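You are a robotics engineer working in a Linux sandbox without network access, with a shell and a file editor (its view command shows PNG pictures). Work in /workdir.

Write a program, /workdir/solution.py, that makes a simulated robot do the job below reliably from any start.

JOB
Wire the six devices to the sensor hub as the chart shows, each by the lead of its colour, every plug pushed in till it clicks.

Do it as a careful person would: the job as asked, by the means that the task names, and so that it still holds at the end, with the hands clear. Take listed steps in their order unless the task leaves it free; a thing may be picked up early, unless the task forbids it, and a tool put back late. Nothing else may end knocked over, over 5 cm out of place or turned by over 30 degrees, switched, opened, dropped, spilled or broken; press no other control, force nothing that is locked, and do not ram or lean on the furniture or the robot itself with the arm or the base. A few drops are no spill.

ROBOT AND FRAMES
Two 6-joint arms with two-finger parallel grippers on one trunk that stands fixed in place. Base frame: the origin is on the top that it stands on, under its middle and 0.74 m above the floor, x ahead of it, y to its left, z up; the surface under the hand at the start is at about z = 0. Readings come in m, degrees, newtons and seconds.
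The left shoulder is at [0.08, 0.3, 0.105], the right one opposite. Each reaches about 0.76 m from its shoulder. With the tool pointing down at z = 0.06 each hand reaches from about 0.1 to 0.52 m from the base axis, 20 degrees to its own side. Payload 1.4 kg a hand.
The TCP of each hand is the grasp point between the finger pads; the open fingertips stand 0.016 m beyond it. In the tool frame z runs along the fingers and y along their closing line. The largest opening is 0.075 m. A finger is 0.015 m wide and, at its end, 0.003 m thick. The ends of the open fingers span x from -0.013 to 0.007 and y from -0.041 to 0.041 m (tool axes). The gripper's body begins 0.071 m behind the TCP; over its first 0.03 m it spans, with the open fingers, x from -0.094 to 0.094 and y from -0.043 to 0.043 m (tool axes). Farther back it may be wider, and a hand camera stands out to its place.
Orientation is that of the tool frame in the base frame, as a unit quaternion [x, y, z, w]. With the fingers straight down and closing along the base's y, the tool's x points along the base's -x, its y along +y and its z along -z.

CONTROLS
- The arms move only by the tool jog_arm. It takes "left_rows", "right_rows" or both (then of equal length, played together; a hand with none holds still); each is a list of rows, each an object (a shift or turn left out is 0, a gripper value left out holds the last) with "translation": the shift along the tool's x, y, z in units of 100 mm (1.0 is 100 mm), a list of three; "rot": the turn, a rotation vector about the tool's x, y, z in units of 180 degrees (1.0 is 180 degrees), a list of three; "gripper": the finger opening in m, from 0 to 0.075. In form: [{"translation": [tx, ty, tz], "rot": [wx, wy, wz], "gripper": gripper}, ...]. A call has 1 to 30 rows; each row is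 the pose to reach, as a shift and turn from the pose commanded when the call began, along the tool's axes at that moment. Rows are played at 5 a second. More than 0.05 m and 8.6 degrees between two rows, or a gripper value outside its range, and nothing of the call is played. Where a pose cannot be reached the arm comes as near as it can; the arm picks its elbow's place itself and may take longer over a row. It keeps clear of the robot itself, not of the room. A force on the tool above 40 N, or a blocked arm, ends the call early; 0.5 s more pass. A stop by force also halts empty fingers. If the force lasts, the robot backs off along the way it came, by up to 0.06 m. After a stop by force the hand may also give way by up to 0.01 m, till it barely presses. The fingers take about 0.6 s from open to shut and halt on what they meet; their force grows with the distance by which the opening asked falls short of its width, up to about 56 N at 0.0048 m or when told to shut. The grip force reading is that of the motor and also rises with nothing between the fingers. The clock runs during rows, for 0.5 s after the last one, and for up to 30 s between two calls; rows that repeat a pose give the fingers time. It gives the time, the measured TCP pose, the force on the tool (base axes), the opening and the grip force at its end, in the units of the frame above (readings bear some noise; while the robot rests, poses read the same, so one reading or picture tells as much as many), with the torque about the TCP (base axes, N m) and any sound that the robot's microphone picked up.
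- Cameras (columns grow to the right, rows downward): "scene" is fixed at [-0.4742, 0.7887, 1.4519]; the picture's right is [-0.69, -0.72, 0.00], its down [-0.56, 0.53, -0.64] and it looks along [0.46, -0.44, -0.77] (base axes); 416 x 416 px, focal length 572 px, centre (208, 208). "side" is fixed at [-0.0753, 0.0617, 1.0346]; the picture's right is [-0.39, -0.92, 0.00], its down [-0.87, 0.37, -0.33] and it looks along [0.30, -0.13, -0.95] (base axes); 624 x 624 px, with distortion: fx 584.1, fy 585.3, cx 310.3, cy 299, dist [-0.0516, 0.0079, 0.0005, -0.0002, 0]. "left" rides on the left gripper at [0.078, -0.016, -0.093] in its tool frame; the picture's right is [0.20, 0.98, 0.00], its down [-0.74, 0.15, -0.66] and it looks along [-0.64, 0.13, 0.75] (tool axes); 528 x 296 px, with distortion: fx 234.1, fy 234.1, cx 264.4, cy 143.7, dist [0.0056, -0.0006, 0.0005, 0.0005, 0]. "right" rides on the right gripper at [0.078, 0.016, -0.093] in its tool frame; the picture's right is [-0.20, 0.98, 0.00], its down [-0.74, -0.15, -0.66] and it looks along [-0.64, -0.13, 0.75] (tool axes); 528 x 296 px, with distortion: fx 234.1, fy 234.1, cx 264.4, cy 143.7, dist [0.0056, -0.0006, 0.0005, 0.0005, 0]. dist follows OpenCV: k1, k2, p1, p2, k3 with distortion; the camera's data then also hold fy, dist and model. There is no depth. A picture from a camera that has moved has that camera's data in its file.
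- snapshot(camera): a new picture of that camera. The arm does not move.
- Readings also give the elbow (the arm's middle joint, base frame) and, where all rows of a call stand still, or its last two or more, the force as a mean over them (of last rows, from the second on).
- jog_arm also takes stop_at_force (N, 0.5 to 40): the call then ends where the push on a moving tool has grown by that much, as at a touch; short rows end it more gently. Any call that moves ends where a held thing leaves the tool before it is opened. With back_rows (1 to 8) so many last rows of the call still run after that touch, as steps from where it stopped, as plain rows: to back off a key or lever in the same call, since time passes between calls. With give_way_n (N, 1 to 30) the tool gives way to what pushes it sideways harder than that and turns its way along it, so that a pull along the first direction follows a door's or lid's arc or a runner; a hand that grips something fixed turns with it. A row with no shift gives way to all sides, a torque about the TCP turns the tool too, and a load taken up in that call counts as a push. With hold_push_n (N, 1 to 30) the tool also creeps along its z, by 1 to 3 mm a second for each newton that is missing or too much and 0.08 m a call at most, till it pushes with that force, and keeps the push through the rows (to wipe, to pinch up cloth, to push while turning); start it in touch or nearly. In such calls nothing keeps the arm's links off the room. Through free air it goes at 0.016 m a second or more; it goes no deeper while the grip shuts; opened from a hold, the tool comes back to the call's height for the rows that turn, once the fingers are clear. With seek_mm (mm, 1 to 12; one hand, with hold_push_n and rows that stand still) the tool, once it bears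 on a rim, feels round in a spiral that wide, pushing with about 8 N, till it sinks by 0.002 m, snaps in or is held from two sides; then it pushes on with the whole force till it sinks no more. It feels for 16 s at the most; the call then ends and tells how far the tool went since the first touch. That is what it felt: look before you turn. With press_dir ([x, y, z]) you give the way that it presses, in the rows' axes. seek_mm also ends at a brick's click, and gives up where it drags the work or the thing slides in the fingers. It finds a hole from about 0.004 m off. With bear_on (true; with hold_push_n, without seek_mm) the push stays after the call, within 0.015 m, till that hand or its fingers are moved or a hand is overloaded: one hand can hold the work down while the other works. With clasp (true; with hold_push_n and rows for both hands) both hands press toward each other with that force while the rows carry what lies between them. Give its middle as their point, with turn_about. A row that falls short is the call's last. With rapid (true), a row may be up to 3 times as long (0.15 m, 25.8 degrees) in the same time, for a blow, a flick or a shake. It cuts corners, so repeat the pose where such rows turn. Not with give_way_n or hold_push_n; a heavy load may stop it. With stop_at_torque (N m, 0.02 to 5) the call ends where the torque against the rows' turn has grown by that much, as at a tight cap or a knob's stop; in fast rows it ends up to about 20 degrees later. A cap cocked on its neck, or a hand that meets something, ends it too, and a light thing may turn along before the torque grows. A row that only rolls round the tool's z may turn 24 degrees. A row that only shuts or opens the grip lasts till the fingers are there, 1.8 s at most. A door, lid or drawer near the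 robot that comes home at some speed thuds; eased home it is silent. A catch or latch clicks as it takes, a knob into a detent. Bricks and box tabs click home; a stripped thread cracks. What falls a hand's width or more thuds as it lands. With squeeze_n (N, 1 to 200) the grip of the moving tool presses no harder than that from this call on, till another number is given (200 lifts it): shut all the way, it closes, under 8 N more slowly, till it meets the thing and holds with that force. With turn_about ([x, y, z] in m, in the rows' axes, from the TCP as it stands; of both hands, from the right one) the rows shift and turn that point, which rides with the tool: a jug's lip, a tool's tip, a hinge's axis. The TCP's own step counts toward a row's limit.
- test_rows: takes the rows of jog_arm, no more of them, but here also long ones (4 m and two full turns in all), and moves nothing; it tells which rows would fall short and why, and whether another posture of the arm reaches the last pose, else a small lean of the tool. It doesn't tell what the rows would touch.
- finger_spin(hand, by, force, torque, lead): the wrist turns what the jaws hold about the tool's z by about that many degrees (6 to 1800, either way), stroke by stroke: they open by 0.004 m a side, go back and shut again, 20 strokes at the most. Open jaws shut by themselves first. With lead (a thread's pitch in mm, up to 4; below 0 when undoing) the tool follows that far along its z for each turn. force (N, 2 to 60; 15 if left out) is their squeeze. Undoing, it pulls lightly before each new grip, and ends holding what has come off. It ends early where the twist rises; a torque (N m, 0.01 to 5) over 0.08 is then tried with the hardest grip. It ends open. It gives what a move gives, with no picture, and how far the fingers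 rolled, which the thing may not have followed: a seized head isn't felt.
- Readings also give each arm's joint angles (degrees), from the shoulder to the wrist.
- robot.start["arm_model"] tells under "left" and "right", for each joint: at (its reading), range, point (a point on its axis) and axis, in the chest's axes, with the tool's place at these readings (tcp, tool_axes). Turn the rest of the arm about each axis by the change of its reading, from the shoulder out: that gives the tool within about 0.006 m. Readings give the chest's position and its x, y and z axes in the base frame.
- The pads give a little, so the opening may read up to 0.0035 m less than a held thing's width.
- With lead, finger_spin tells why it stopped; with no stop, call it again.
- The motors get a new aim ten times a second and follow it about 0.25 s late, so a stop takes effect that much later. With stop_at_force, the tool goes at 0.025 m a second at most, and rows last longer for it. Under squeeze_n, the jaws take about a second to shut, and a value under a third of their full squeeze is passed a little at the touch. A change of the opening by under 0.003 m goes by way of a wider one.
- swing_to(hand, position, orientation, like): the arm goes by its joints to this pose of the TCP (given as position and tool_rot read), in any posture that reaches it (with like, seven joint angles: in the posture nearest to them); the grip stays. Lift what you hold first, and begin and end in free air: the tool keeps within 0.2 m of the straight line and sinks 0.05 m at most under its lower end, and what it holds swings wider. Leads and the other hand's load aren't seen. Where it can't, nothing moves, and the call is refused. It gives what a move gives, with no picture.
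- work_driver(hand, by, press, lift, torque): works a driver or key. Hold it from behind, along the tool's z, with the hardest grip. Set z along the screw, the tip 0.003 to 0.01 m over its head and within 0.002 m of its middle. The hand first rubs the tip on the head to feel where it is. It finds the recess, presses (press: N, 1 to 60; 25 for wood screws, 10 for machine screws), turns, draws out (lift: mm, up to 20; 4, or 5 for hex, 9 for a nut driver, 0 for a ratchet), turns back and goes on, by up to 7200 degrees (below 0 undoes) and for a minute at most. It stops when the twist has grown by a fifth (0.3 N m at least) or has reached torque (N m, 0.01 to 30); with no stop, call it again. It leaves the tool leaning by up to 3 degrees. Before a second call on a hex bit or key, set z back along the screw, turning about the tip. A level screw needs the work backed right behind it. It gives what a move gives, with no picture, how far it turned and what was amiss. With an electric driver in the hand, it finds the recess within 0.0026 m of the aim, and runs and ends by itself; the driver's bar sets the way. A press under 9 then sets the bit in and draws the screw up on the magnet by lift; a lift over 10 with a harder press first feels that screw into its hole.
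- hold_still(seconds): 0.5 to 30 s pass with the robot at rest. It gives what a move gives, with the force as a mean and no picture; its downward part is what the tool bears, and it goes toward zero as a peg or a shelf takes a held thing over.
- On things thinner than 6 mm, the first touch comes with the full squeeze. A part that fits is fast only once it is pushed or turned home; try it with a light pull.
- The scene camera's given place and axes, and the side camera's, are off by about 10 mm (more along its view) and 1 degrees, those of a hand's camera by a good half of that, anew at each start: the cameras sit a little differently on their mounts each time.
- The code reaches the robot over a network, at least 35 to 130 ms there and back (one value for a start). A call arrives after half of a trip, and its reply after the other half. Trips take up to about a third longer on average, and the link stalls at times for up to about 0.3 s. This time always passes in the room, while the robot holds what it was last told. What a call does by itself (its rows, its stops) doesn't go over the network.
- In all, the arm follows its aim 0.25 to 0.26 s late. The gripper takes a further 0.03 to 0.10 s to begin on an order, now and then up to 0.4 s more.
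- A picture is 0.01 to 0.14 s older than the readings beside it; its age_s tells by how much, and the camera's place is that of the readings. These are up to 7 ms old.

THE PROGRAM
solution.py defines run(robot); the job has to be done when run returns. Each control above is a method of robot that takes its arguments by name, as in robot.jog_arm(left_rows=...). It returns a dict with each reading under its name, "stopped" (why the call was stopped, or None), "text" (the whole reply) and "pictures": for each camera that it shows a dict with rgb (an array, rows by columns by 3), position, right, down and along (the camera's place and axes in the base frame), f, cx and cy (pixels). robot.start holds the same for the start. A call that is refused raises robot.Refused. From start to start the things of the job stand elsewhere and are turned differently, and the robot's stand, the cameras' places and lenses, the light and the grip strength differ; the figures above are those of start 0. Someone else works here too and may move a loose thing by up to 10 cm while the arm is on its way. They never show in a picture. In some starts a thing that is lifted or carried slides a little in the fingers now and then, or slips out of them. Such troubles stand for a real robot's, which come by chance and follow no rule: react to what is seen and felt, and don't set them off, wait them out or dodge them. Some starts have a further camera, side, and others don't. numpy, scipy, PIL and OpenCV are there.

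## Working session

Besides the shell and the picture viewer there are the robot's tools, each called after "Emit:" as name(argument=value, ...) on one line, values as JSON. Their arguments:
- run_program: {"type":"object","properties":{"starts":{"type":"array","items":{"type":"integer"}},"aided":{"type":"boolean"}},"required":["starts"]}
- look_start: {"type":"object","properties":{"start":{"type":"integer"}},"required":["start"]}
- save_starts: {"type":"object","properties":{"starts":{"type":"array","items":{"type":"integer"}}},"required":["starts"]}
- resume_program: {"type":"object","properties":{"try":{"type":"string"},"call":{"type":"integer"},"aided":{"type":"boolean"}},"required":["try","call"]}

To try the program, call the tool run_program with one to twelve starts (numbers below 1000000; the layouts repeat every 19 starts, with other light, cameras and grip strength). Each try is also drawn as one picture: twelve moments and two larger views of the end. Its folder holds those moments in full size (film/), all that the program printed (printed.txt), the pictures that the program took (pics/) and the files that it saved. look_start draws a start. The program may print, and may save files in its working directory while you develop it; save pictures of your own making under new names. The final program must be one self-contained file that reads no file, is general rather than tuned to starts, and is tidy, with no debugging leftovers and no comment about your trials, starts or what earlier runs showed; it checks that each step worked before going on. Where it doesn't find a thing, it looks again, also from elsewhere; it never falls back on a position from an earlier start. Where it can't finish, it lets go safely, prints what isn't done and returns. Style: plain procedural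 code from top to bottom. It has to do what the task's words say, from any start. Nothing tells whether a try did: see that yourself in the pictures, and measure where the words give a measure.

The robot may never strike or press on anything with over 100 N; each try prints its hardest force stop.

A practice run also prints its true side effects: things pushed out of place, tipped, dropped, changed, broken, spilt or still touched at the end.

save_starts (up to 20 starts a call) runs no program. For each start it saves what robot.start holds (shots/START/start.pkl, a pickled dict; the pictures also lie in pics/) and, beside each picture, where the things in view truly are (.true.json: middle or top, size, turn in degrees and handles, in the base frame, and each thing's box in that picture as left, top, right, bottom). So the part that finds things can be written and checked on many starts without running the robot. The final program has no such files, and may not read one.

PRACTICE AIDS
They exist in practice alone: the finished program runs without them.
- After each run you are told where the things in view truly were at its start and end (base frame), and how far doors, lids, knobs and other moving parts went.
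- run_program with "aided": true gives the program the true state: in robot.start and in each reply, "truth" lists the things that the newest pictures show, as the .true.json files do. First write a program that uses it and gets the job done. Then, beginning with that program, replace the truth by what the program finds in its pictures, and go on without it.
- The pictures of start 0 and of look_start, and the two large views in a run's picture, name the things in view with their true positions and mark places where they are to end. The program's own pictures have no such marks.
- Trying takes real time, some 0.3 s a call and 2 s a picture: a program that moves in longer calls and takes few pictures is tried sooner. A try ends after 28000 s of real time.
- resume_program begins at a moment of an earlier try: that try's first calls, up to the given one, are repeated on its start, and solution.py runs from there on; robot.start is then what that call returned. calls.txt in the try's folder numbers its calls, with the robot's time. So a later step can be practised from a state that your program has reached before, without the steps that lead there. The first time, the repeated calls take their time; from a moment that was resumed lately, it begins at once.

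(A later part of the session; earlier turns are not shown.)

```bash
cd /workdir; cat src/p1_head.py src/p2_arm.py
```

```text
"""Wire six devices to a sensor hub as the chart behind it shows.

The hand cameras find the sockets, read the chart and find the plugs. Each plug
is gripped from behind as it lies, carried to its socket, lined up by sight and
pushed in till it clicks. Lengths are in metres and poses are 4x4 matrices in
the base frame. A plug's frame has x along its pin; a socket's has x into it.
"""
import cv2
import numpy as np
from scipy import ndimage
from scipy.optimize import least_squares, linear_sum_assignment
from scipy.spatial.transform import Rotation

MM = 0.001
DEG = np.pi / 180

# The sockets from left to right: three devices, the hub's six ports, three devices.
SOCKET_PLACES = np.array([374, 284, 194, 105, 63, 21, -21, -63, -105, -194, -284, -374]) * MM
HUB_PORTS = range(3, 9)
DEVICES = (0, 1, 2, 9, 10, 11)
SOCKET_HEIGHT = 35 * MM
HUB_TOP, DEVICE_TOP, TOWER_TOP = 72 * MM, 122 * MM, 165 * MM

# A plug as cylinders (from, to, radius) along its axis, measured from its middle.
PLUG_SLEEVE = np.array([[-35, -25, 2.1], [-25, -21.3, 3.0], [-21.3, -17.6, 3.6],
                        [-17.6, -14, 4.15], [-14, 7.5, 7.0]]) * MM
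PLUG_METAL = np.array([[7.5, 16, 6.9], [16, 24.5, 2.4]]) * MM
COLLAR = np.array([16 * MM, 0, 0])
CABLE_ROOM = np.array([[-60, -36, 4.5]]) * MM
OWN_CABLE = np.array([[-45, -25, 4], [-90, -45, 8]]) * MM
PLUG_RADIUS, PIN_END, PIN_DEPTH = 7 * MM, 25 * MM, 9 * MM

# How far a plug may be from a guess: along, aside, up, yaw and dip.
LYING_SPREAD = np.array([15 * MM, 15 * MM, 1 * MM, 30 * DEG, 2 * DEG])
HOVER_SPREAD = np.array([10 * MM, 10 * MM, 1 * MM, 10 * DEG, 5 * DEG])
GRIPPED_SPREAD = np.array([0, 0, 1.5 * MM, 0, 2 * DEG])
CARRIED_SPREAD = np.array([0, 0, 2 * MM, 0, 0])

# Hue (degrees) and saturation of the leads. Grey is told by its bluish cast.
HUES = {'orange': (25, 0.80), 'yellow': (50, 0.76), 'green': (132, 0.60),
        'blue': (223, 0.73), 'purple': (268, 0.59)}
COLOURS = (*HUES, 'grey')

# A finger as cross-sections in tool axes: z, least x, greatest x, thickness.
FINGER = np.array([[16, -4, 7, 3], [-5, -19, 7, 7], [-44, -48, 8, 25], [-58, -65, 9, 29]]) * MM
FINGERTIP = np.array([6, 1.7, 15.3]) * MM
FINGER_ENDS = np.array([[7, 0, 16], [-4, 0, 16]]) * MM
GRIPPER_BODY = np.array([[x, y, z] for x in (-94, 9) for y in (-43, 43) for z in (-71, -101)]) * MM
PAD = np.array([1.2, 0, 10.5]) * MM
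GRIP_TILT, GRIP_BACK = 39, 5.5 * MM
WIDE, NARROW = 0.075, 0.025
TIP_CLEARANCE, HOVER = 1.2 * MM, 50 * MM

# Where the fingers may come down along a plug, how wide, and how much clutter that is worth.
ENTRIES = [(0, NARROW, 0), (-0.025, 0.013, 8), (0.026, 0.012, 10), (-0.042, 0.011, 12), (0.042, 0.003, 14)]

# Where the pin is aimed from a socket's middle, try by try, as it tends to slide down when it meets the face.
AIMS = np.array([(0, 1.5), (0, 4.5), (0, -2), (3, 2), (-3, 2), (0, 7.5)]) * MM
# The stages of a push: newtons, and how far the hand follows the pin.
PUSHES = [(6, 1 * MM), (16, 6 * MM), (19, 10 * MM), (22, 14 * MM)]

# The joints, from the shoulder out: play through friction, and stiffness in N m / rad.
JOINT_PLAY = np.array([0.06, 0.13, 0.15, 0.45, 0.45, 0.48]) * DEG
JOINT_STIFFNESS = np.array([300, 300, 300, 11, 11, 11])
ARM_ERRORS = 22


# ---------------------------------------------------------------- geometry

def turned(vector):
    return cv2.Rodrigues(np.asarray(vector, float))[0]


def pose(position=(0, 0, 0), axes=np.eye(3)):
    result = np.eye(4)
    result[:3, :3], result[:3, 3] = axes, position
    return result


def nudged(start, twist):
    return pose(start[:3, 3] + twist[:3], turned(twist[3:]) @ start[:3, :3])


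def twist_between(start, end):
    turn = Rotation.from_matrix(end[:3, :3] @ start[:3, :3].T).as_rotvec()
    return np.r_[end[:3, 3] - start[:3, 3], turn]


def placed(frame, points):
    return np.asarray(points) @ frame[:3, :3].T + frame[:3, 3]


def attitude(yaw=0, tilt=0, roll=0):
    """Tool axes for fingers that point down, then lean ahead by tilt (all in degrees)."""
    lean = Rotation.from_euler('ZXY', [yaw, roll, -tilt], degrees=True).as_matrix()
    return lean @ np.diag([-1.0, 1.0, -1.0])


def yaw_of(frame):
    return np.arctan2(frame[1, 0], frame[0, 0])


def level(position, yaw):
    return pose(position, turned([0, 0, yaw]))


# ---------------------------------------------------------------- the arms

def make_arm(start, name):
    model = start['arm_model'][name]
    joints = [i for i, axis in enumerate(model['axis']) if any(axis)]
    chest = pose(start['chest position'], np.array(start['chest axes']).T)
    axes = np.array(model['axis'])[joints] @ chest[:3, :3].T
    tool_axes = Rotation.from_matrix(np.array(model['tool_axes']).T).as_matrix()
    arm = {'name': name, 'side': 1 if name == 'left' else -1,
           'axes': axes / np.linalg.norm(axes, axis=1, keepdims=True),
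           'points': placed(chest, np.array(model['point'])[joints]),
           'zero': np.array(model['at'])[joints] * DEG,
           'range': np.array(model['range'])[joints].T * DEG,
           'tool': chest @ pose(model['tcp'], tool_axes), 'joints': joints,
           'errors': np.zeros(ARM_ERRORS), 'sag': np.zeros(6), 'way': np.zeros(6),
           'opening': WIDE}
    take_readings(arm, start)
    arm['aim'] = arm['command'] = arm['now']
    picture = start['pictures'][name]
    arm['mount'] = np.linalg.inv(read_pose(arm, start)) @ picture_pose(picture)
    arm['unmount'] = np.linalg.inv(arm['mount'])
    arm['lens'] = make_lens(picture)
    return arm


def read_pose(arm, reply):
    axes = Rotation.from_quat(reply[arm['name'] + '_tool_rot']).as_matrix()
    return pose(reply[arm['name'] + '_position'], axes)


def take_readings(arm, reply):
    """Note the finger gap and the joint angles, refined by the finer reading of the pose."""
    angles = np.array(reply[arm['name'] + '_joint angles'])[arm['joints']] * DEG
    tool, jacobian = chain(arm, angles)
    finer = np.linalg.lstsq(jacobian, twist_between(tool, read_pose(arm, reply)), rcond=0.01)[0]
    arm['now'], arm['gap'] = angles + finer, reply[arm['name'] + '_finger_gap']


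def chain(arm, angles):
    """The tool's pose as the motors read it, and its Jacobian."""
    frame, axes, points = np.eye(4), np.zeros((6, 3)), np.zeros((6, 3))
    for i, angle in enumerate(angles - arm['zero']):
        axis, point = arm['axes'][i], arm['points'][i]
        axes[i], points[i] = frame[:3, :3] @ axis, placed(frame, point)
        turn = turned(axis * angle)
        frame = frame @ pose(point - turn @ point, turn)
    tool = frame @ arm['tool']
    return tool, np.vstack([np.cross(axes, tool[:3, 3] - points).T, axes.T])


def error_twists(tool, jacobian):
    """How each unknown error of an arm, at its likely size, displaces the tool."""
    load = -jacobian[2, 1:5] / (0.3, 0.3, 0.1, 0.1)
    twists = np.zeros((6, ARM_ERRORS))
    twists[:, :6] = jacobian * 2 * DEG
    twists[:, 6:10] = jacobian[:, 1:5] * load * DEG
    twists[:3, 10:16] = np.hstack([np.eye(3) * 10 * MM, tool[:3, :3] * 6 * MM])
    twists[3:, 16:22] = np.hstack([np.eye(3) * 0.7 * DEG, tool[:3, :3] * 1.5 * DEG])
    return twists


def true_chain(arm, angles):
    """Where the tool really is at these joint readings, and its Jacobian."""
    tool, jacobian = chain(arm, angles)
    return nudged(tool, error_twists(tool, jacobian) @ arm['errors']), jacobian


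def hand_pose(arm):
    return true_chain(arm, arm['now'])[0]


def solve(arm, goal, angles):
    """Joint angles near the given ones that bring the tool to goal, or None."""
    low, high = arm['range'][0] + 2 * DEG, arm['range'][1] - 2 * DEG
    for _ in range(30):
        tool, jacobian = true_chain(arm, angles)
        miss = twist_between(tool, goal)
        if np.abs(miss[:3]).max() < 0.05 * MM and np.abs(miss[3:]).max() < 0.02 * DEG:
            return angles
        step = np.linalg.solve(jacobian.T @ jacobian + 1e-5 * np.eye(6), jacobian.T @ miss)
        angles = np.clip(angles + step * min(1, 0.4 / np.abs(step).max()), low, high)
    return None


def strain(arm, goal):
    """Near 0 for a pose in the middle of all joint ranges, 1 at a limit, inf out of reach."""
    angles = solve(arm, goal, arm['zero'])
    if angles is None:
        return np.inf
    low, high = arm['range']
    return np.max(((2 * angles - low - high) / (high - low)) ** 2)


def trace(arm, goals, pace):
    """Joint angles for each row of a path by straight lines through goals, or None."""
    angles, path = arm['aim'], []
    start = true_chain(arm, angles)[0]
    for goal in goals:
        twist = twist_between(start, goal)
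        count = 1 + int(max(np.linalg.norm(twist[:3]) / pace, np.linalg.norm(twist[3:]) / (6 * DEG)))
        for row in range(1, count + 1):
            angles = solve(arm, nudged(start, twist * row / count), angles)
            if angles is None:
                return None
            path.append(angles)
        start = goal
    return path


def play(job, arm, commands):
    """Send joint commands to the arm as jog rows. False if the robot ended the call early."""
    for first in range(0, len(commands), 30):
        start, rows = chain(arm, arm['command'])[0], []
        for command in commands[first:first + 30]:
            twist = twist_between(start, chain(arm, command)[0]).reshape(2, 3) @ start[:3, :3]
            rows.append({'translation': list(twist[0] * 10), 'rot': list(twist[1] / np.pi),
                         'gripper': arm['opening']})
        reply = job['robot'].jog_arm(**{arm['name'] + '_rows': rows})
        take_readings(arm, reply)
        arm['command'] = command
        job['heard'] += ' ' + str(reply.get('heard', ''))
        if reply['stopped'] or 'out of reach' in reply['text']:
            dbg('stopped', why=reply['stopped'], text=reply['text'][-600:])
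            arm['aim'] = arm['command'] = arm['now']
            return False
    return True


def move(job, arm, goals, pace=0.03, rest=3, touching=False):
    """Take the tool through goals, leading each joint by its play. False if it didn't get there."""
    path = trace(arm, goals, pace)
    if path is None:
        dbg('no path', goal=goals[-1])
        return False
    commands, before = [], arm['now']
    for angles in path:
        arm['way'] = np.where(np.abs(angles - before) > 0.03 * DEG, np.sign(angles - before), arm['way'])
        commands.append(angles + arm['sag'] + arm['way'] * JOINT_PLAY)
        before = angles
    if not play(job, arm, commands + commands[-1:] * rest):
        return False
    arm['aim'] = path[-1]
    dbg('move', arm=arm['name'], goal=goals[-1], off=twist_between(goals[-1], hand_pose(arm)), rest=rest, touching=touching)
    if rest >= 2 and not touching:
        limit = 0.5 * DEG + 3 * JOINT_PLAY
        arm['sag'] = np.clip(arm['sag'] + arm['aim'] - arm['now'], -limit, limit)
    return touching or np.linalg.norm(twist_between(goals[-1], hand_pose(arm))[:3]) < 0.015


def settle(job, arm, goal, within=1.0 * MM, pace=0.015, tries=4):
    """Move to goal and correct till the pads are that close to their place across the plug."""
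    for _ in range(tries):
        if not move(job, arm, [goal], pace, rest=2):
            return False
        miss = (placed(hand_pose(arm), PAD) - placed(goal, PAD)) @ goal[:3, :3]
        if max(abs(miss[1]), np.hypot(miss[0], miss[2]) / 1.5) < within:
            break
    return True


def set_fingers(job, arm, opening):
    arm['opening'] = opening
    return play(job, arm, [arm['command']] * 2)


def lean_on(job, arm, goal, point, force):
    """Bend the soft joints about goal so that the tool's point pushes with force, and keeps its attitude."""
    angles = solve(arm, goal, arm['aim'])
    arm['aim'] = arm['aim'] if angles is None else angles
    tool, jacobian = true_chain(arm, arm['aim'])
    torques = jacobian.T @ np.r_[force, np.cross(tool[:3, :3] @ point, force)]
    change = arm['aim'] + arm['sag'] + torques / JOINT_STIFFNESS - arm['command']
    count = 1 + int(np.linalg.norm(change) / (2.5 * DEG))
    return play(job, arm, [arm['command'] + change * min(row / count, 1) for row in range(1, count + 2)])


def finger_corners(gap, side):
    """The corners of a finger's cross-sections in tool axes."""
    return np.array([[[x, side * (gap / 2 + y), z] for x in (back, front) for y in (0, thickness)]
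                     for z, back, front, thickness in FINGER])


def travel(job, arm, goal, pace=0.03, rest=3):
    """Go to goal by way of the free air above the leads and before the rail."""
    def aloft(frame):
        x, y, z = frame[:3, 3]
        return pose([min(x, job['rail'][0] - 0.06), y, max(z, 0.085)], frame[:3, :3])

    start = true_chain(arm, arm['aim'])[0]
    twist = twist_between(start, goal)
    if np.linalg.norm(twist[:3]) < 0.05 and np.linalg.norm(twist[3:]) < 12 * DEG:
        return move(job, arm, [goal], pace, rest)
    goals = [aloft(start), aloft(goal), goal]
    if trace(arm, goals, pace) is None:
        goals.insert(1, pose([0.32, arm['side'] * 0.22, 0.15], attitude(tilt=25)))
    return move(job, arm, goals, pace, rest)


def park(job, arm):
    return travel(job, arm, pose([0.27, arm['side'] * 0.38, 0.2], attitude(tilt=15)), pace=0.04, rest=0)
```

```bash
cd /workdir; cat src/p6_job.py
```

```text
# ---------------------------------------------------------------- looking round

def take_turn(job, arm):
    """Get the other arm out of this one's way."""
    if job['working'] not in (None, arm['name']):
        park(job, job['arms'][job['working']])
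    job['working'] = arm['name']


def note_plugs(job, view, colours):
    """Remember where loose plugs of these colours were seen."""
    for colour in colours:
        plugs = [plug[:3, 3] for plug, _ in find_plugs(view, colour)[:2]]
        if plugs and len(plugs) >= len(job['whereabouts'].get(colour, ())):
            job['whereabouts'][colour] = plugs


def survey(job, arm):
    """Find the rail, calibrate the arm and its camera on it, and note where the leads lie."""
    take_turn(job, arm)
    side, views = arm['side'], []
    for x, y, z in ((0.28, 0.10, 0.16), (0.26, 0.02, 0.13), (0.25, 0.18, 0.2), (0.32, 0.06, 0.14)):
        if move(job, arm, [pose([x, side * y, z], attitude(tilt=35))], pace=0.04):
            views.append(look(job, arm))
            if sight_sockets(job, views[-1], afresh=True):
                break
    else:
        return False
    for back, aside, z, yaw, tilt, roll in ((0.10, 0.0, 0.075, 0, 39, -20), (0.15, 0.14, 0.075, 30, 39, 0),
                                            (0.10, 0.22, 0.075, 0, 39, 0), (0.14, 0.34, 0.075, -25, 39, 0),
                                            (0.15, 0.35, 0.14, 0, 5, 0), (0.15, 0.11, 0.14, 0, 5, 0)):
        place = [job['rail'][0] - back, job['rail'][1] + side * aside, z]
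        if travel(job, arm, pose(place, attitude(side * yaw, tilt, side * roll)), pace=0.04):
            views.append(look(job, arm))
            sight_sockets(job, views[-1])
    if not find_fingertips(arm, views):
        return False
    calibrate(job)
    for view in views[-2:]:
        note_plugs(job, study(job, view), COLOURS)
    return True


def search(job, arm, colour):
    """Look down on a lead, first where it was last seen: (view, its loose plugs), or None."""
    face = job['rail'][0]
    spots = [np.mean(job['whereabouts'][colour], 0)[:2]] if colour in job['whereabouts'] else []
    sweep = [np.array([face - back, y]) for back in (0.07, 0.17, 0.27) for y in np.arange(-0.4, 0.41, 0.16)]
    start = spots[0] if spots else np.array([face - 0.1, arm['side'] * 0.2])
    for x, y in spots + sorted(sweep, key=lambda spot: np.linalg.norm((spot - start) * (1.5, 1))):
        goal = pose([min(x - 0.02, face - 0.07), y, 0.135], attitude(tilt=5))
        able = [other for other in (arm, *job['arms'].values()) if strain(other, goal) < 0.95]
        if not able:
            continue
        take_turn(job, able[0])
        able[0]['opening'] = WIDE
        if travel(job, able[0], goal, pace=0.04):
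            view = look(job, able[0])
            sight_sockets(job, view)
            plugs = find_plugs(study(job, view), colour)
            dbg('search', colour=colour, plugs=plugs)
            if plugs:
                return view, [plug for plug, _ in plugs]
    return None


# ---------------------------------------------------------------- picking up

def clearance(job, tool, gap):
    """How far the hand at this pose stays from the hub and the devices."""
    corners = np.vstack([finger_corners(gap, side).reshape(-1, 3) for side in (1, -1)] + [GRIPPER_BODY])
    x, y, z = (placed(tool, corners) - [*job['rail'][:2], 0]).T
    top = np.where(np.abs(y) < 0.14, HUB_TOP, np.where(np.abs(y) < 0.32, DEVICE_TOP, TOWER_TOP))
    return np.maximum(-x, z - top).min()


def gripping_pose(plug, yaw=0, tilt=GRIP_TILT, along=0):
    """Where the tool grips a plug, from behind unless yaw is 180, with its fingertips just off the table."""
    axes = attitude(yaw, tilt)
    tool = plug @ pose([along - GRIP_BACK, 0, 0] - axes @ PAD, axes)
    return pose([0, 0, max(0, TIP_CLEARANCE - placed(tool, FINGER_ENDS)[:, 2].min())]) @ tool


def clutter(views, colour, plug, along, opening):
    """How much of other cables and plugs two views show where the fingers would come down."""
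    grid = np.mgrid[-9:9.1:2, -opening / MM / 2 - 4:opening / MM / 2 + 4.1:2, 3:44:2].reshape(3, -1).T * MM
    grid[:, 0] += along - GRIP_BACK - 0.3 * grid[:, 2] * (grid[:, 0] < 0)
    points = placed(level([*plug[:2, 3], 0], yaw_of(plug)), grid)
    shown = []
    for view in views:
        origin, pixels = view['eye'][:3, 3], project(view['arm']['lens'], view['eye'], points)[None]
        rays = (points - origin) / np.linalg.norm(points - origin, axis=1, keepdims=True)
        own = outline_distance(rays, origin, plug, np.vstack([PLUG_SLEEVE, PLUG_METAL, OWN_CABLE])) < 2 * MM
        hidden = sample(view['hand'].astype(np.float32), pixels)[0] > 0.5
        shown.append([(hidden | (sample(view['maps'][other].astype(np.float32), pixels)[0] > 0.6))
                      & ~(own & (other in (colour, 'grey'))) for other in COLOURS])
    return np.all(shown, 0).any(0).sum()


def choose_entry(job, arm, views, colour, plug, grip):
    """Where along a plug the fingers come down, and how wide, so as to catch no other cable."""
    costs = {}
    for along, opening, bother in ENTRIES:
        tool = gripping_pose(plug, *grip, along)
        if along == 0 or (clearance(job, tool, opening) > 4 * MM and strain(arm, tool) < 0.95):
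            costs[along, opening] = bother + clutter(views, colour, plug, along, opening)
    dbg('note', s='E' + ','.join('%d' % cost for cost in costs.values()) + '>%.0f' % (min(costs, key=costs.get)[0] / MM))
    return min(costs, key=costs.get)


def held_pose(job, view, colour, held, spread):
    """The pose in tool axes of the plug in the hand, corrected by a view if that shows it well."""
    tool = study(job, view)['eye'] @ np.linalg.inv(view['arm']['mount'])
    plug, miss = fit_plug([view], colour, tool @ held, spread)
    dbg('held', colour=colour, plug=plug, miss=miss, held=np.linalg.inv(tool) @ plug, guess=held, carried=spread is CARRIED_SPREAD)
    return np.linalg.inv(tool) @ plug if miss < 0.12 and colour != 'grey' else held


def holding(arm):
    return 0.011 < arm['gap'] < 0.0145


def pick_up(job, arm, colour, plug, grip, overview):
    """Grip a lying plug and lift it. Gives its pose in tool axes, or None with the hand empty."""
    take_turn(job, arm)
    arm['opening'] = NARROW
    if not travel(job, arm, pose([0, 0, HOVER]) @ gripping_pose(plug, *grip)):
        return None
    views = [overview, study(job, look(job, arm))]
    near, miss = fit_plug(views, colour, plug, HOVER_SPREAD)
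    dbg('hover', colour=colour, plug=near, miss=miss, guess=plug)
    if 0.5 < miss < np.inf:
        return None
    plug = near if miss < 0.25 else plug
    along, opening = choose_entry(job, arm, views, colour, plug, grip)
    entry, goal, held = gripping_pose(plug, *grip, along), gripping_pose(plug, *grip), None
    arm['opening'] = opening
    if move(job, arm, [pose([0, 0, HOVER]) @ entry, pose([0, 0, 8 * MM]) @ entry], pace=0.012, rest=2):
        if along:
            move(job, arm, [entry], pace=0.005, rest=1)
            set_fingers(job, arm, NARROW)
        if settle(job, arm, goal, within=1.5 * MM, pace=0.006, tries=2):
            set_fingers(job, arm, 0)
    if holding(arm):
        held = np.linalg.inv(goal) @ plug
        held[[0, 2], 3] = (np.linalg.inv(hand_pose(arm)) @ plug)[[0, 2], 3]
        held = held_pose(job, look(job, arm), colour, held, GRIPPED_SPREAD)
    dbg('grip', gap=arm['gap'], ok=held is not None, held=held, arm=arm['name'], colour=colour)
    if held is None:
        set_fingers(job, arm, NARROW)
    drawn = gripping_pose(plug, *grip, along - 0.025) if along < 0 and held is not None else goal
    move(job, arm, [drawn, pose([0, 0, HOVER]) @ drawn], pace=0.015, rest=0)
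    return held


def put_down(job, arm, held, socket):
    """Lay the plug in the hand on the table, as nearly before its socket as the arm can."""
    now = hand_pose(arm) @ held
    wanted = socket_points(job['rail'])[socket] - [0.085, 0, 0]
    places = [level([wanted[0], now[1, 3] + (wanted[1] - now[1, 3]) * way, PLUG_RADIUS + 2 * MM], yaw_of(now) * turn)
              @ np.linalg.inv(held) for turn in (0, 0.3, 0.6, 1) for way in (1, 0.6, 0.3, 0)]
    for goal in places:
        if strain(arm, goal) < 0.85 and clearance(job, goal, NARROW) > 4 * MM:
            if travel(job, arm, pose([0, 0, HOVER]) @ goal, rest=0):
                move(job, arm, [goal], pace=0.01, rest=1, touching=True)
                break
    dbg('note', s='down')
    set_fingers(job, arm, NARROW)
    move(job, arm, [pose([0, 0, HOVER]) @ hand_pose(arm)], pace=0.02, rest=0)


# ---------------------------------------------------------------- plugging in

def plugging_pose(job, socket, held, roll, depth, shift=(0, 0)):
    """Where the tool holds the pin's end that deep in a socket."""
    frame = socket_frame(job, socket) @ pose([depth - PIN_END, *shift], turned([roll * DEG, 0, 0]))
    return frame @ np.linalg.inv(held)


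def best_roll(job, arm, socket, held):
    """The roll about the plug's axis that suits the arm best at a socket, and what it costs."""
    costs = {roll: strain(arm, plugging_pose(job, socket, held, roll, PIN_DEPTH + 0.02)) + abs(roll) / 150
             for roll in range(-30, 31, 10)}
    roll = min(costs, key=costs.get)
    return roll, costs[roll]


def take_aim(job, arm, colour, socket, held):
    """Hold the plug beside its socket and look at both: (its pose in the hand, the socket's shift)."""
    goal = plugging_pose(job, socket, held, best_roll(job, arm, socket, held)[0], -45 * MM)
    aside = np.copysign(38 * MM, hand_pose(arm)[1, 3] - goal[1, 3])
    if not travel(job, arm, pose([0, aside, 22 * MM]) @ goal) or not holding(arm):
        return held, np.zeros(2)
    view = look(job, arm)
    shift = sight_sockets(job, view).get(socket, np.zeros(3))[1:]
    return held_pose(job, view, colour, held, CARRIED_SPREAD), shift


def push_home(job, arm, socket, held, shift):
    """Line the plug up and push till it clicks. If it doesn't, draw back."""
    roll = best_roll(job, arm, socket, held)[0]
    before, close, touching = (plugging_pose(job, socket, held, roll, depth * MM, shift) for depth in (-22, -7, 1))
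    if not (move(job, arm, [pose([0, 0, 15 * MM]) @ before, before], pace=0.015, rest=0)
            and settle(job, arm, close) and holding(arm)):
        return False
    dbg('extra', n=look(job, arm) and 0)
    dbg('lined', socket=socket, tip=placed(hand_pose(arm) @ held, [PIN_END, 0, 0]), target=socket_points(job['rail'])[socket], plug=hand_pose(arm) @ held, roll=roll)
    job['heard'], pin, inward = '', placed(held, [PIN_END, 0, 0]), socket_frame(job, socket)[:3, 0]
    if move(job, arm, [touching], pace=0.003, rest=0, touching=True):
        for force, advance in PUSHES:
            going = lean_on(job, arm, pose(inward * advance) @ touching, pin, inward * force)
            dbg('push', force=force, tip=placed(hand_pose(arm), pin) - socket_points(job['rail'])[socket], heard=job['heard'], last=force == PUSHES[-1][0] or not going)
            if not going or 'snap' in job['heard']:
                break
    lean_on(job, arm, pose(-3 * MM * inward) @ hand_pose(arm), pin, np.zeros(3))
    if 'snap' in job['heard'] and 'pop' not in job['heard']:
        return True
    move(job, arm, [before], pace=0.008, rest=0, touching=True)
    return False


def plug_in(job, arm, colour, socket, held):
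    """Seat the plug in the hand in a socket and let go of it. False with the plug still held, or lost."""
    for k, step in enumerate(AIMS):
        if k % 3 == 0:
            held, shift = take_aim(job, arm, colour, socket, held)
        if not holding(arm):
            break
        if push_home(job, arm, socket, held, shift + step):
            set_fingers(job, arm, 0.022)
            move(job, arm, [hand_pose(arm) @ pose([0, 0, -0.04])], pace=0.012, rest=0)
            return True
    return False


def choose_grip(job, plug, socket):
    """The arm and grip (yaw, tilt) for a plug, and whether that arm can take it straight to the socket."""
    options = []
    for arm in job['arms'].values():
        for grip in ((0, GRIP_TILT), (0, 20), (0, 5), (180, 5), (180, 20), (180, GRIP_TILT)):
            tool = gripping_pose(plug, *grip)
            cost = max(strain(arm, tool), strain(arm, pose([0, 0, HOVER]) @ tool))
            if cost < 0.95 and clearance(job, tool, NARROW) > 3 * MM:
                onward = best_roll(job, arm, socket, np.linalg.inv(tool) @ plug)[1] if grip == (0, GRIP_TILT) else 2
                options.append((cost + min(onward, 2) + (arm['side'] * (socket - 5.5) > 0) * 0.2, onward < 1.1, arm, grip))
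    return min(options, key=lambda option: option[0])[1:] if options else None


def connect(job, colour, socket):
    """Try to put a loose plug of a lead into one of its sockets."""
    other = sum(job['wiring'][colour]) - socket
    found = search(job, job['arms']['left' if socket + other < 11 else 'right'], colour)
    if found is None:
        return
    view, plugs = found
    plugs = sorted(plugs[:1 if other in job['filled'] else 2], key=lambda plug: plug[1, 3] * (socket - other))
    job['whereabouts'][colour] = [plug[:3, 3] for plug in plugs]
    dbg('choice', colour=colour, socket=socket, plug=plugs[0])
    choice = choose_grip(job, plugs[0], socket)
    if choice is None:
        dbg('note', s='NO GRIP')
        return
    direct, arm, grip = choice
    dbg('note', s='%s%s' % (arm['name'][0], '' if direct else grip))
    held = pick_up(job, arm, colour, plugs[0], grip, view)
    if held is None:
        return
    goal = socket_points(job['rail'])[socket] - [0.08, 0, 0]
    twin = plugs[-1][:3, 3]
    job['whereabouts'][colour] = [goal + np.clip(twin - goal, -0.2, 0.2) * (0.4, 1, 1)]
    if direct and plug_in(job, arm, colour, socket, held):
        job['filled'][socket] = colour
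        dbg('filled', colour=colour, socket=socket)
    elif arm['gap'] > 0.002:
        put_down(job, arm, held, socket)
        job['whereabouts'][colour] = [hand_pose(arm)[:3, 3]]


# ---------------------------------------------------------------- the job

def order_of_work(wiring):
    """The (colour, socket) pairs in an order that never takes a plug out across a lead fast at both ends.

    First comes the end of each lead that fewer leads arch over, then the other ends, widest arch first.
    """
    def arches_over(socket):
        return sum(min(ends) < socket < max(ends) for ends in wiring.values())

    ends = {colour: sorted(sockets, key=arches_over) for colour, sockets in wiring.items()}
    first = sorted(ends, key=lambda colour: -abs(SOCKET_PLACES[ends[colour][0]]))
    second = sorted(ends, key=lambda colour: -np.ptp(SOCKET_PLACES[ends[colour]]))
    return [(colour, ends[colour][0]) for colour in first] + [(colour, ends[colour][1]) for colour in second]


def wire_up(job):
    for colour, socket in order_of_work(job['wiring']):
        for _ in range(3):
            if socket not in job['filled']:
                dbg('checkpoint')
                connect(job, colour, socket)
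    for arm in job['arms'].values():
        park(job, arm)
    for colour, sockets in job['wiring'].items():
        if not all(socket in job['filled'] for socket in sockets):
            print(f'Not done: the {colour} lead is not plugged in at both ends.')


def run(robot):
    job = {'robot': robot, 'arms': {name: make_arm(robot.start, name) for name in ('left', 'right')},
           'rail': np.r_[0.45, 0, SOCKET_HEIGHT, np.zeros(2 + len(SOCKET_PLACES))],
           'sightings': [], 'filled': {}, 'whereabouts': {}, 'heard': '', 'working': None}
    dbg('job', job=job)
    for arm in job['arms'].values():
        move(job, arm, [pose([0.28, arm['side'] * 0.34, 0.18], attitude(tilt=8))], pace=0.04, rest=0)
    for arm in reversed(job['arms'].values()):
        if not (survey(job, arm) or survey(job, arm)):
            print('Not done: the sockets were not found, so nothing is wired.')
            return
    job['wiring'] = read_chart(job)
    wire_up(job)
```

```bash
cd /workdir; cat src/p3_see.py src/p4_plugs.py src/p5_chart.py
```

```text
# ---------------------------------------------------------------- pictures

def picture_pose(picture):
    axes = np.array([picture['right'], picture['down'], picture['along']]).T
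    return pose(picture['position'], Rotation.from_matrix(axes).as_matrix())


def make_lens(picture):
    height, width = picture['rgb'].shape[:2]
    matrix = np.array([[picture['f'], 0, picture['cx']],
                       [0, picture.get('fy', picture['f']), picture['cy']], [0, 0, 1]], float)
    distortion = np.array(picture.get('dist', np.zeros(5)), float)
    pixels = np.mgrid[:height, :width][::-1].reshape(2, -1).T.astype(float)
    flat = cv2.undistortPoints(pixels[:, None], matrix, distortion)[:, 0]
    rays = np.c_[flat, np.ones(len(flat))]
    rays /= np.linalg.norm(rays, axis=1, keepdims=True)
    return {'matrix': matrix, 'distortion': distortion, 'rays': rays.reshape(height, width, 3)}


def to_pixels(lens, local):
    """Pixels of points given in the camera's axes."""
    depth = np.maximum(local[..., 2], MM)
    x, y = local[..., 0] / depth, local[..., 1] / depth
    k1, k2, p1, p2, k3 = lens['distortion']
    r2 = np.minimum(x * x + y * y, 4)
    gain = 1 + r2 * (k1 + r2 * (k2 + r2 * k3))
    bent = np.stack([x * gain + 2 * p1 * x * y + p2 * (r2 + 2 * x * x),
                     y * gain + p1 * (r2 + 2 * y * y) + 2 * p2 * x * y], -1)
    return bent * np.diag(lens['matrix'])[:2] + lens['matrix'][:2, 2]


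def project(lens, eye, points):
    return to_pixels(lens, (points - eye[:3, 3]) @ eye[:3, :3])


def sample(image, pixels):
    pixels = np.clip(pixels, -1000, 2000).astype(np.float32)
    return cv2.remap(image, pixels, None, cv2.INTER_CUBIC)


def eye_of(view):
    """Where the camera stood for a view, by the present knowledge of its arm."""
    return nudged(view['tool'], view['twists'] @ view['arm']['errors']) @ view['arm']['mount']


def hand_mask(arm, gap):
    """The pixels that the hand's own fingers and body cover."""
    mask = np.zeros(arm['lens']['rays'].shape[:2], np.uint8)
    solids = [GRIPPER_BODY, GRIPPER_BODY + [0, 0, 11 * MM]]
    for side in (1, -1):
        corners = finger_corners(gap, side)
        solids += [corners[i:i + 2].reshape(-1, 3) for i in range(len(corners) - 1)]
    for solid in solids:
        pixels = np.clip(project(arm['lens'], arm['mount'], solid), -2000, 2000)
        cv2.fillConvexPoly(mask, cv2.convexHull(np.rint(pixels).astype(np.int32)), 1)
    return ndimage.binary_dilation(mask)


def look(job, arm):
    picture = job['robot'].snapshot(camera=arm['name'])['pictures'][arm['name']]
    tool = picture_pose(picture) @ arm['unmount']
    view = {'arm': arm, 'rgb': picture['rgb'], 'tool': tool, 'gap': arm['gap'],
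            'twists': error_twists(tool, chain(arm, arm['now'])[1])}
    dbg('look', view=view, now=arm['now'], errors=arm['errors'], mount=arm['mount'], rail=job['rail'])
    return view


def find_fingertips(arm, views):
    """Correct the camera's place on the hand by the tips of the open fingers.

    The fingers are what stays dark in all views.
    """
    lights = [view['rgb'].mean(2, dtype=np.float32) for view in views]
    bright = np.max([np.minimum(light / np.percentile(light, 80), 1) for light in lights], 0)
    tips = (FINGERTIP + [0, views[0]['gap'] / 2, 0]) * [[1, 1, 1], [1, -1, 1]]
    steps, found = np.arange(-18, 18, 0.25), []
    for tip in tips:
        end, root = project(arm['lens'], arm['mount'], np.array([tip, tip - [0, 0, 10 * MM]]))
        ahead = (end - root) / np.linalg.norm(end - root)
        grid = end + steps[:, None, None] * ahead * 1.5 + steps[None, :, None] * [ahead[1], -ahead[0]]
        patch = sample(bright.astype(np.float32), grid)
        labels = ndimage.label(patch < np.mean(np.percentile(patch, [3, 90])))[0]
        finger = grid[labels == np.bincount(labels[0], minlength=2)[1:].argmax() + 1]
        if len(finger) == 0:
            return False
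        found.append(finger[finger @ ahead > (finger @ ahead).max() - 3].mean(0))
    fit = least_squares(lambda shift: (project(arm['lens'], pose(shift) @ arm['mount'], tips) - found).ravel(),
                        np.zeros(3), x_scale=MM)
    dbg('tips', arm=arm['name'], shift=fit.x, miss=fit.fun)
    if np.abs(fit.fun).max() > 2.5 or np.linalg.norm(fit.x) > 0.025:
        return False
    arm['mount'] = pose(fit.x) @ arm['mount']
    return True


# ---------------------------------------------------------------- sockets

def socket_points(rail):
    """The sockets of a rail given by x, y, z, yaw, stretch and each socket's own shift."""
    along = SOCKET_PLACES * (1 + rail[4]) + rail[5:]
    return rail[:3] + np.outer(along, [-np.sin(rail[3]), np.cos(rail[3]), 0])


def socket_frame(job, socket):
    return level(socket_points(job['rail'])[socket], job['rail'][3])


def ring_likeness(image, step):
    """Normalised correlation with a socket's white ring and dark hole."""
    size = round(10.5 * MM / step)
    radius = np.hypot(*np.mgrid[-size:size + 1, -size:size + 1]) * step / MM
    ring = np.clip((radius - 3.2) / 1.2 + 0.5, 0, 1) * np.clip((8.4 - radius) / 1.2 + 0.5, 0, 1)
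    disc = (radius < 9.6).astype(np.float32)
    ring = (ring - ring[disc > 0].mean()) * disc
    total = cv2.filter2D(image, -1, disc)
    spread = np.maximum(cv2.filter2D(image * image, -1, disc) - total * total / disc.sum(), 0)
    return cv2.filter2D(image, -1, ring / np.linalg.norm(ring)) / np.sqrt(spread + 25 * disc.sum())


def find_rings(view, face):
    """Empty sockets in a view, as points on the upright plane x = face and as pixels."""
    arm, eye, step = view['arm'], eye_of(view), 0.75 * MM
    y, z = np.meshgrid(eye[1, 3] - np.arange(-0.4, 0.4, step), np.arange(0.11, -0.04, -step))
    plane = np.dstack([np.full_like(y, face), y, z])
    pixels = project(arm['lens'], eye, plane)
    image = sample(view['rgb'].mean(2, dtype=np.float32), pixels)
    free = sample(1 - hand_mask(arm, view['gap']).astype(np.float32), pixels) > 0.5
    free = ndimage.minimum_filter(free, 21, mode='constant')
    free &= face - eye[0, 3] > 0.5 * np.linalg.norm(plane - eye[:3, 3], axis=2)
    score = np.max([ring_likeness(image, step * scale) for scale in (0.85, 0.93, 1, 1.08, 1.17)], 0)
    points = []
    for i, j in zip(*np.nonzero(free & (score > 0.77) & (score == ndimage.maximum_filter(score, 21)))):
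        down, right = ((a - c) / (2 * (a - 2 * b + c) - 1e-9)
                       for a, b, c in (score[i - 1:i + 2, j], score[i, j - 1:j + 2]))
        points.append(plane[i, j] - np.array([0, right, down]) * step)
    points = np.reshape(points, (-1, 3))
    return points, project(arm['lens'], eye, points)


def recognise_rail(view):
    """Find the rail by the spacing of its rings alone: (pixels, sockets, middle), or None."""
    origin, best, best_score = eye_of(view)[:3, 3], None, 5.5
    for face in origin[0] + np.array([0.17, 0.21, 0.26, 0.32]):
        points, pixels = find_rings(view, face)
        rays = points - origin
        for yaw in np.arange(-8, 8.1, 1) * DEG if len(points) > 5 else ():
            normal, along = turned([0, 0, yaw]).T[:2]
            for distance in (face - origin[0]) * np.arange(0.8, 1.25, 0.01):
                hits = rays * (distance / (rays @ normal))[:, None]
                offsets = (hits @ along)[:, None] - SOCKET_PLACES
                misses = np.abs(offsets[None] - offsets.reshape(-1, 1, 1))
                scores = np.exp(-(misses.min(1) / (4 * MM)) ** 2).sum(1)
                k = scores.argmax()
                if scores[k] > best_score:
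                    sockets = np.nonzero(misses[k].min(0) < 5 * MM)[0]
                    middle = origin + normal * distance + along * offsets.ravel()[k]
                    best, best_score = (pixels[misses[k].argmin(0)[sockets]], sockets, middle), scores[k]
    return best


def calibrate(job):
    """Fit the rail's place and both arms' errors to all sockets sighted so far."""
    arms, sightings, rail = list(job['arms'].values()), job['sightings'], job['rail']
    spread = np.r_[1, 1, 0.3 * MM, 3 * DEG, 0.005, np.full(len(SOCKET_PLACES), 1 * MM)]
    usual = np.r_[rail[:2], SOCKET_HEIGHT, np.zeros(len(rail) - 3)]
    groups = []
    for k, arm in enumerate(arms):
        own = [sighting for sighting in sightings if sighting['arm'] is arm]
        if own:
            groups.append((k, arm, {key: np.array([s[key] for s in own])
                                    for key in ('tool', 'twists', 'socket', 'pixel')}))

    def residuals(values):
        points = socket_points(usual + values[:len(rail)] * spread)
        errors, parts = values[len(rail):].reshape(2, -1), [values]
        for k, arm, seen in groups:
            twists = seen['twists'] @ errors[k]
            axes = Rotation.from_rotvec(twists[:, 3:]).as_matrix() @ seen['tool'][:, :3, :3]
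            towards = points[seen['socket']] - seen['tool'][:, :3, 3] - twists[:, :3]
            pixels = project(arm['lens'], arm['mount'], np.einsum('ni,nij->nj', towards, axes))
            misses = (pixels - seen['pixel']) / 0.5
            parts.append((misses / (1 + (misses ** 2).sum(1, keepdims=True) / 4) ** 0.25).ravel())
            parts.append(twists[:, :3].ravel() / (2.5 * MM * len(twists) ** 0.5))
        return np.concatenate(parts)

    first = np.r_[(rail - usual) / spread, arms[0]['errors'], arms[1]['errors']]
    values = least_squares(residuals, first, method='lm', x_scale='jac', xtol=1e-4, ftol=1e-4).x
    job['rail'] = usual + values[:len(rail)] * spread
    arms[0]['errors'], arms[1]['errors'] = values[len(rail):].reshape(2, -1)


def sight_sockets(job, view, afresh=False):
    """Add the empty sockets in a view to the calibration.

    Gives, for each, how far it is seen from its calibrated place.
    """
    if afresh:
        match = recognise_rail(view)
        if match is None:
            return {}
        pixels, sockets, middle = match
        if not job['sightings']:
            job['rail'][:2] = middle[:2]
    else:
        points, pixels = find_rings(view, job['rail'][0])
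        distances = np.linalg.norm(points[:, None] - socket_points(job['rail']), axis=2)
        rings, sockets = np.nonzero(distances < 0.014)
        pixels = pixels[rings]
    seen = {socket: pixel for socket, pixel in zip(sockets, pixels) if socket not in job['filled']}
    for socket, pixel in seen.items():
        job['sightings'].append({'arm': view['arm'], 'tool': view['tool'], 'twists': view['twists'],
                                 'socket': socket, 'pixel': pixel})
    if seen:
        calibrate(job)
    eye, offsets = eye_of(view), {}
    for socket, pixel in seen.items():
        point = socket_points(job['rail'])[socket]
        ray = eye[:3, :3] @ sample(view['arm']['lens']['rays'], pixel.reshape(1, 1, 2))[0, 0]
        offsets[socket] = eye[:3, 3] + ray * (point[0] - eye[0, 3]) / ray[0] - point
    dbg('sockets', offsets=offsets, rail=job['rail'])
    return offsets


# ---------------------------------------------------------------- plugs

def colour_maps(rgb, plain):
    """How much each pixel looks like each lead. plain marks what is mostly white ground."""
    image = cv2.GaussianBlur(rgb.astype(np.float32), (0, 0), 0.5) + 2
    light = image.mean(2)
    plain = plain & (np.ptp(image, axis=2) < 0.3 * image.max(2))
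    white = np.percentile(light[plain], 70)
    lit = plain & (light > 0.6 * white)
    if (lit & (image.max(2) < 252)).sum() > 500:
        lit &= image.max(2) < 252
    image /= np.median((image / light[..., None])[lit], axis=0)
    hue, saturation, value = cv2.split(cv2.cvtColor(image / white, cv2.COLOR_RGB2HSV))
    maps = {}
    for colour, (own_hue, own_saturation) in HUES.items():
        off = np.abs((hue - own_hue + 180) % 360 - 180)
        maps[colour] = (np.clip((14 - off) / 4, 0, 1) * np.clip((value - 0.1) / 0.06, 0, 1)
                        * np.clip((saturation / own_saturation - 0.1) / 0.8, 0, 1))
    vivid = ndimage.binary_dilation((saturation > 0.27) & (value > 0.12), iterations=2)
    soft = cv2.GaussianBlur(image, (0, 0), 0.7) + 6
    blueness = np.log(2 * soft[..., 2] / (soft[..., 0] + soft[..., 1]))
    ground = (plain & ~vivid & (value > 0.45) & (np.abs(blueness) < 0.05)).astype(np.float32)
    blueness -= cv2.GaussianBlur(blueness * ground, (0, 0), 18) / (cv2.GaussianBlur(ground, (0, 0), 18) + 0.01)
    blueness *= ~vivid * np.clip((value - 0.2) / 0.08, 0, 1)
    fullest = np.clip(ndimage.maximum_filter(cv2.GaussianBlur(blueness, (0, 0), 2), 13), 0.05, 0.12)
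    maps['grey'] = np.clip((blueness / fullest - 0.2) / 0.6, 0, 1)
    return maps, vivid


def study(job, view):
    """Add to a view its rays, where they meet the table, and its colour maps."""
    eye = view['eye'] = eye_of(view)
    view['rays'] = view['arm']['lens']['rays'] @ eye[:3, :3].T
    view['range'] = (PLUG_RADIUS - eye[2, 3]) / np.minimum(view['rays'][..., 2], -0.001)
    view['ground'] = eye[:3, 3] + view['rays'] * view['range'][..., None]
    view['hand'] = hand_mask(view['arm'], view['gap'])
    view['table'] = ((view['ground'][..., 0] < job['rail'][0] - 8 * MM) & (np.abs(view['ground'][..., 1]) < 0.57)
                     & (view['range'] < 0.42) & ~view['hand'])
    view['maps'], view['vivid'] = colour_maps(view['rgb'], view['table'] if view['table'].mean() > 0.05
                                              else ~view['hand'])
    return view


def outline_distance(rays, origin, plug, parts):
    """How far each ray passes outside the outline of a plug's parts (below 0: inside)."""
    axis, offset = plug[:3, 0], origin - plug[:3, 3]
    across = offset - (offset @ axis) * axis
    lean, dot = rays @ axis, rays @ across
    sin2 = np.maximum(1 - lean * lean, 1e-6)
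    sin, cos = np.sqrt(sin2), np.maximum(np.abs(lean), 1e-3)
    square = np.maximum(across @ across - dot * dot / sin2, 1e-12)
    low, high, radius = parts.T[..., None]
    beyond = np.abs(offset @ axis - dot / sin2 * lean - (low + high) / 2) - (high - low) / 2
    rise = np.maximum(beyond, 0) * sin / cos
    radial = np.sqrt(square + rise * rise)
    sideways = (radial - radius) * radial / np.sqrt(square + (rise / cos) ** 2)
    return np.maximum(sideways, beyond * sin - radius * cos).min(0)


def plug_patch(view, colour, plug, margin):
    """The pixels within margin of a plug's outline: what they show, and which may hide it."""
    origin = view['eye'][:3, 3]
    towards = plug[:3, 3] - origin
    distance = np.linalg.norm(towards)
    near = view['rays'] @ towards > distance * np.cos(0.045 / distance)
    near[near] = outline_distance(view['rays'][near], origin, plug, np.vstack([PLUG_SLEEVE, PLUG_METAL])) < margin
    seen, others = view['maps'][colour][near], view['vivid'][near]
    if colour != 'grey':
        others = np.max([view['maps'][other][near] for other in COLOURS if other != colour], 0) > 0.4
    cable = outline_distance(view['rays'][near], origin, plug, CABLE_ROOM) < 0
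    cable &= outline_distance(view['rays'][near], origin, plug, PLUG_SLEEVE[1:]) > 0
    ends = project(view['arm']['lens'], view['eye'], placed(plug, [[-0.022, 0, 0], [0.012, 0, 0]]))
    return {'rays': view['rays'][near], 'origin': origin, 'seen': seen, 'hidden': view['hand'][near] | others | cable,
            'pixel': (towards @ view['eye'][:3, 2]) / view['arm']['lens']['matrix'][0, 0],
            'framed': bool((ends > 0).all() and (ends < near.shape[::-1]).all())}


def plug_misses(patch, plug, bloat=0.0):
    """The plug's coloured outline as it would look in a patch, and how the patch differs."""
    outside = outline_distance(patch['rays'], patch['origin'], plug, PLUG_SLEEVE)
    if (plug[:3, 3] - patch['origin']) @ plug[:3, 0] < 0:
        outside = np.maximum(outside, -outline_distance(patch['rays'], patch['origin'], plug, PLUG_METAL))
    drawn = 1 / (1 + np.exp(np.clip((outside / patch['pixel'] - bloat) / 0.55, -30, 30)))
    return drawn, (drawn - patch['seen']) * ~patch['hidden']


def fit_plug(views, colour, guess, spread):
    """Fit a plug's pose to views: (pose, share of its outline that disagrees).

    spread is how far it may be from guess: along, aside, up, yaw, and dip about its collar.
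    """
    def posed(values):
        along, aside, up, yaw, dip = values[:5] * spread
        return guess @ level([along, aside, up], yaw) @ pose(COLLAR, turned([0, dip, 0])) @ pose(-COLLAR)

    def residuals(values):
        misses = np.concatenate([plug_misses(patch, posed(values), 0.4 * values[5])[1] for patch in patches])
        return np.r_[misses / (1 + (misses / 0.5) ** 2) ** 0.25, 1.5 * values]

    values = np.zeros(6)
    for margin in (7 * MM, 4 * MM):
        patches = [plug_patch(view, colour, posed(values), margin) for view in views]
        values = least_squares(residuals, values, method='lm', x_scale='jac', max_nfev=15, xtol=1e-3, ftol=1e-3).x
    patch = plug_patch(views[-1], colour, posed(values), 4 * MM)
    drawn, misses = plug_misses(patch, posed(values), 0.4 * values[5])
    shown = drawn[~patch['hidden']].sum()
    if not patch['framed'] or shown < max(20, 0.45 * drawn.sum()):
        return posed(values), np.inf
    return posed(values), (misses ** 2).sum() / shown


def same_plug(one, other):
    along, aside, _ = np.abs((other[:3, 3] - one[:3, 3]) @ one[:3, :3])
    return along < 0.036 and aside < 0.011


def find_plugs(view, colour):
    """The plugs of a colour that lie on the table in a view, best seen first, as (pose, miss)."""
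    lens, shade = view['arm']['lens'], view['maps'][colour] * ~view['hand']
    depth = view['range'] * lens['rays'][..., 2]
    radius = ndimage.distance_transform_edt(cv2.GaussianBlur(shade, (0, 0), 1) > 0.5) * depth / lens['matrix'][0, 0]
    peaks = (radius > 3.6 * MM) & (radius < 16 * MM) & (radius == ndimage.maximum_filter(radius, 9)) & view['table']
    spots, found = [], []
    for spot in view['ground'][peaks][np.argsort(-radius[peaks])]:
        if len(spots) < 8 and all(np.linalg.norm(spot - other) > 0.009 for other in spots):
            spots.append(spot)
    for spot in spots:
        patch = plug_patch(view, colour, level(spot, 0), 0.035)
        stride = 1 + len(patch['seen']) // 1500
        patch.update({key: patch[key][::stride] for key in ('rays', 'seen', 'hidden')}, pixel=2 * patch['pixel'])
        guesses = [[level(spot, yaw) @ pose([ahead, 0, 0]) for ahead in (0, 3 * MM, 7 * MM)]
                   for yaw in np.arange(0, 360, 12) * DEG]
        misses = np.array([[(plug_misses(patch, guess)[1] ** 2).sum() for guess in row] for row in guesses])
        best = misses.min(1)
        dips = [k for k in np.argsort(best) if best[k] <= min(best[k - 1], best[(k + 1) % len(best)])]
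        found += [fit_plug([view], colour, guesses[k][misses[k].argmin()], LYING_SPREAD) for k in dips[:2]]
    plugs = []
    for plug, miss in sorted(found, key=lambda fit: fit[1]):
        if miss < 0.33 and not any(same_plug(other, plug) for other, _ in plugs):
            plugs.append((plug, miss))
    return plugs


# ---------------------------------------------------------------- the chart

def read_chart(job):
    return {'yellow': (3, 1), 'grey': (4, 0), 'blue': (5, 9), 'orange': (6, 2), 'purple': (7, 11), 'green': (8, 10)}
```

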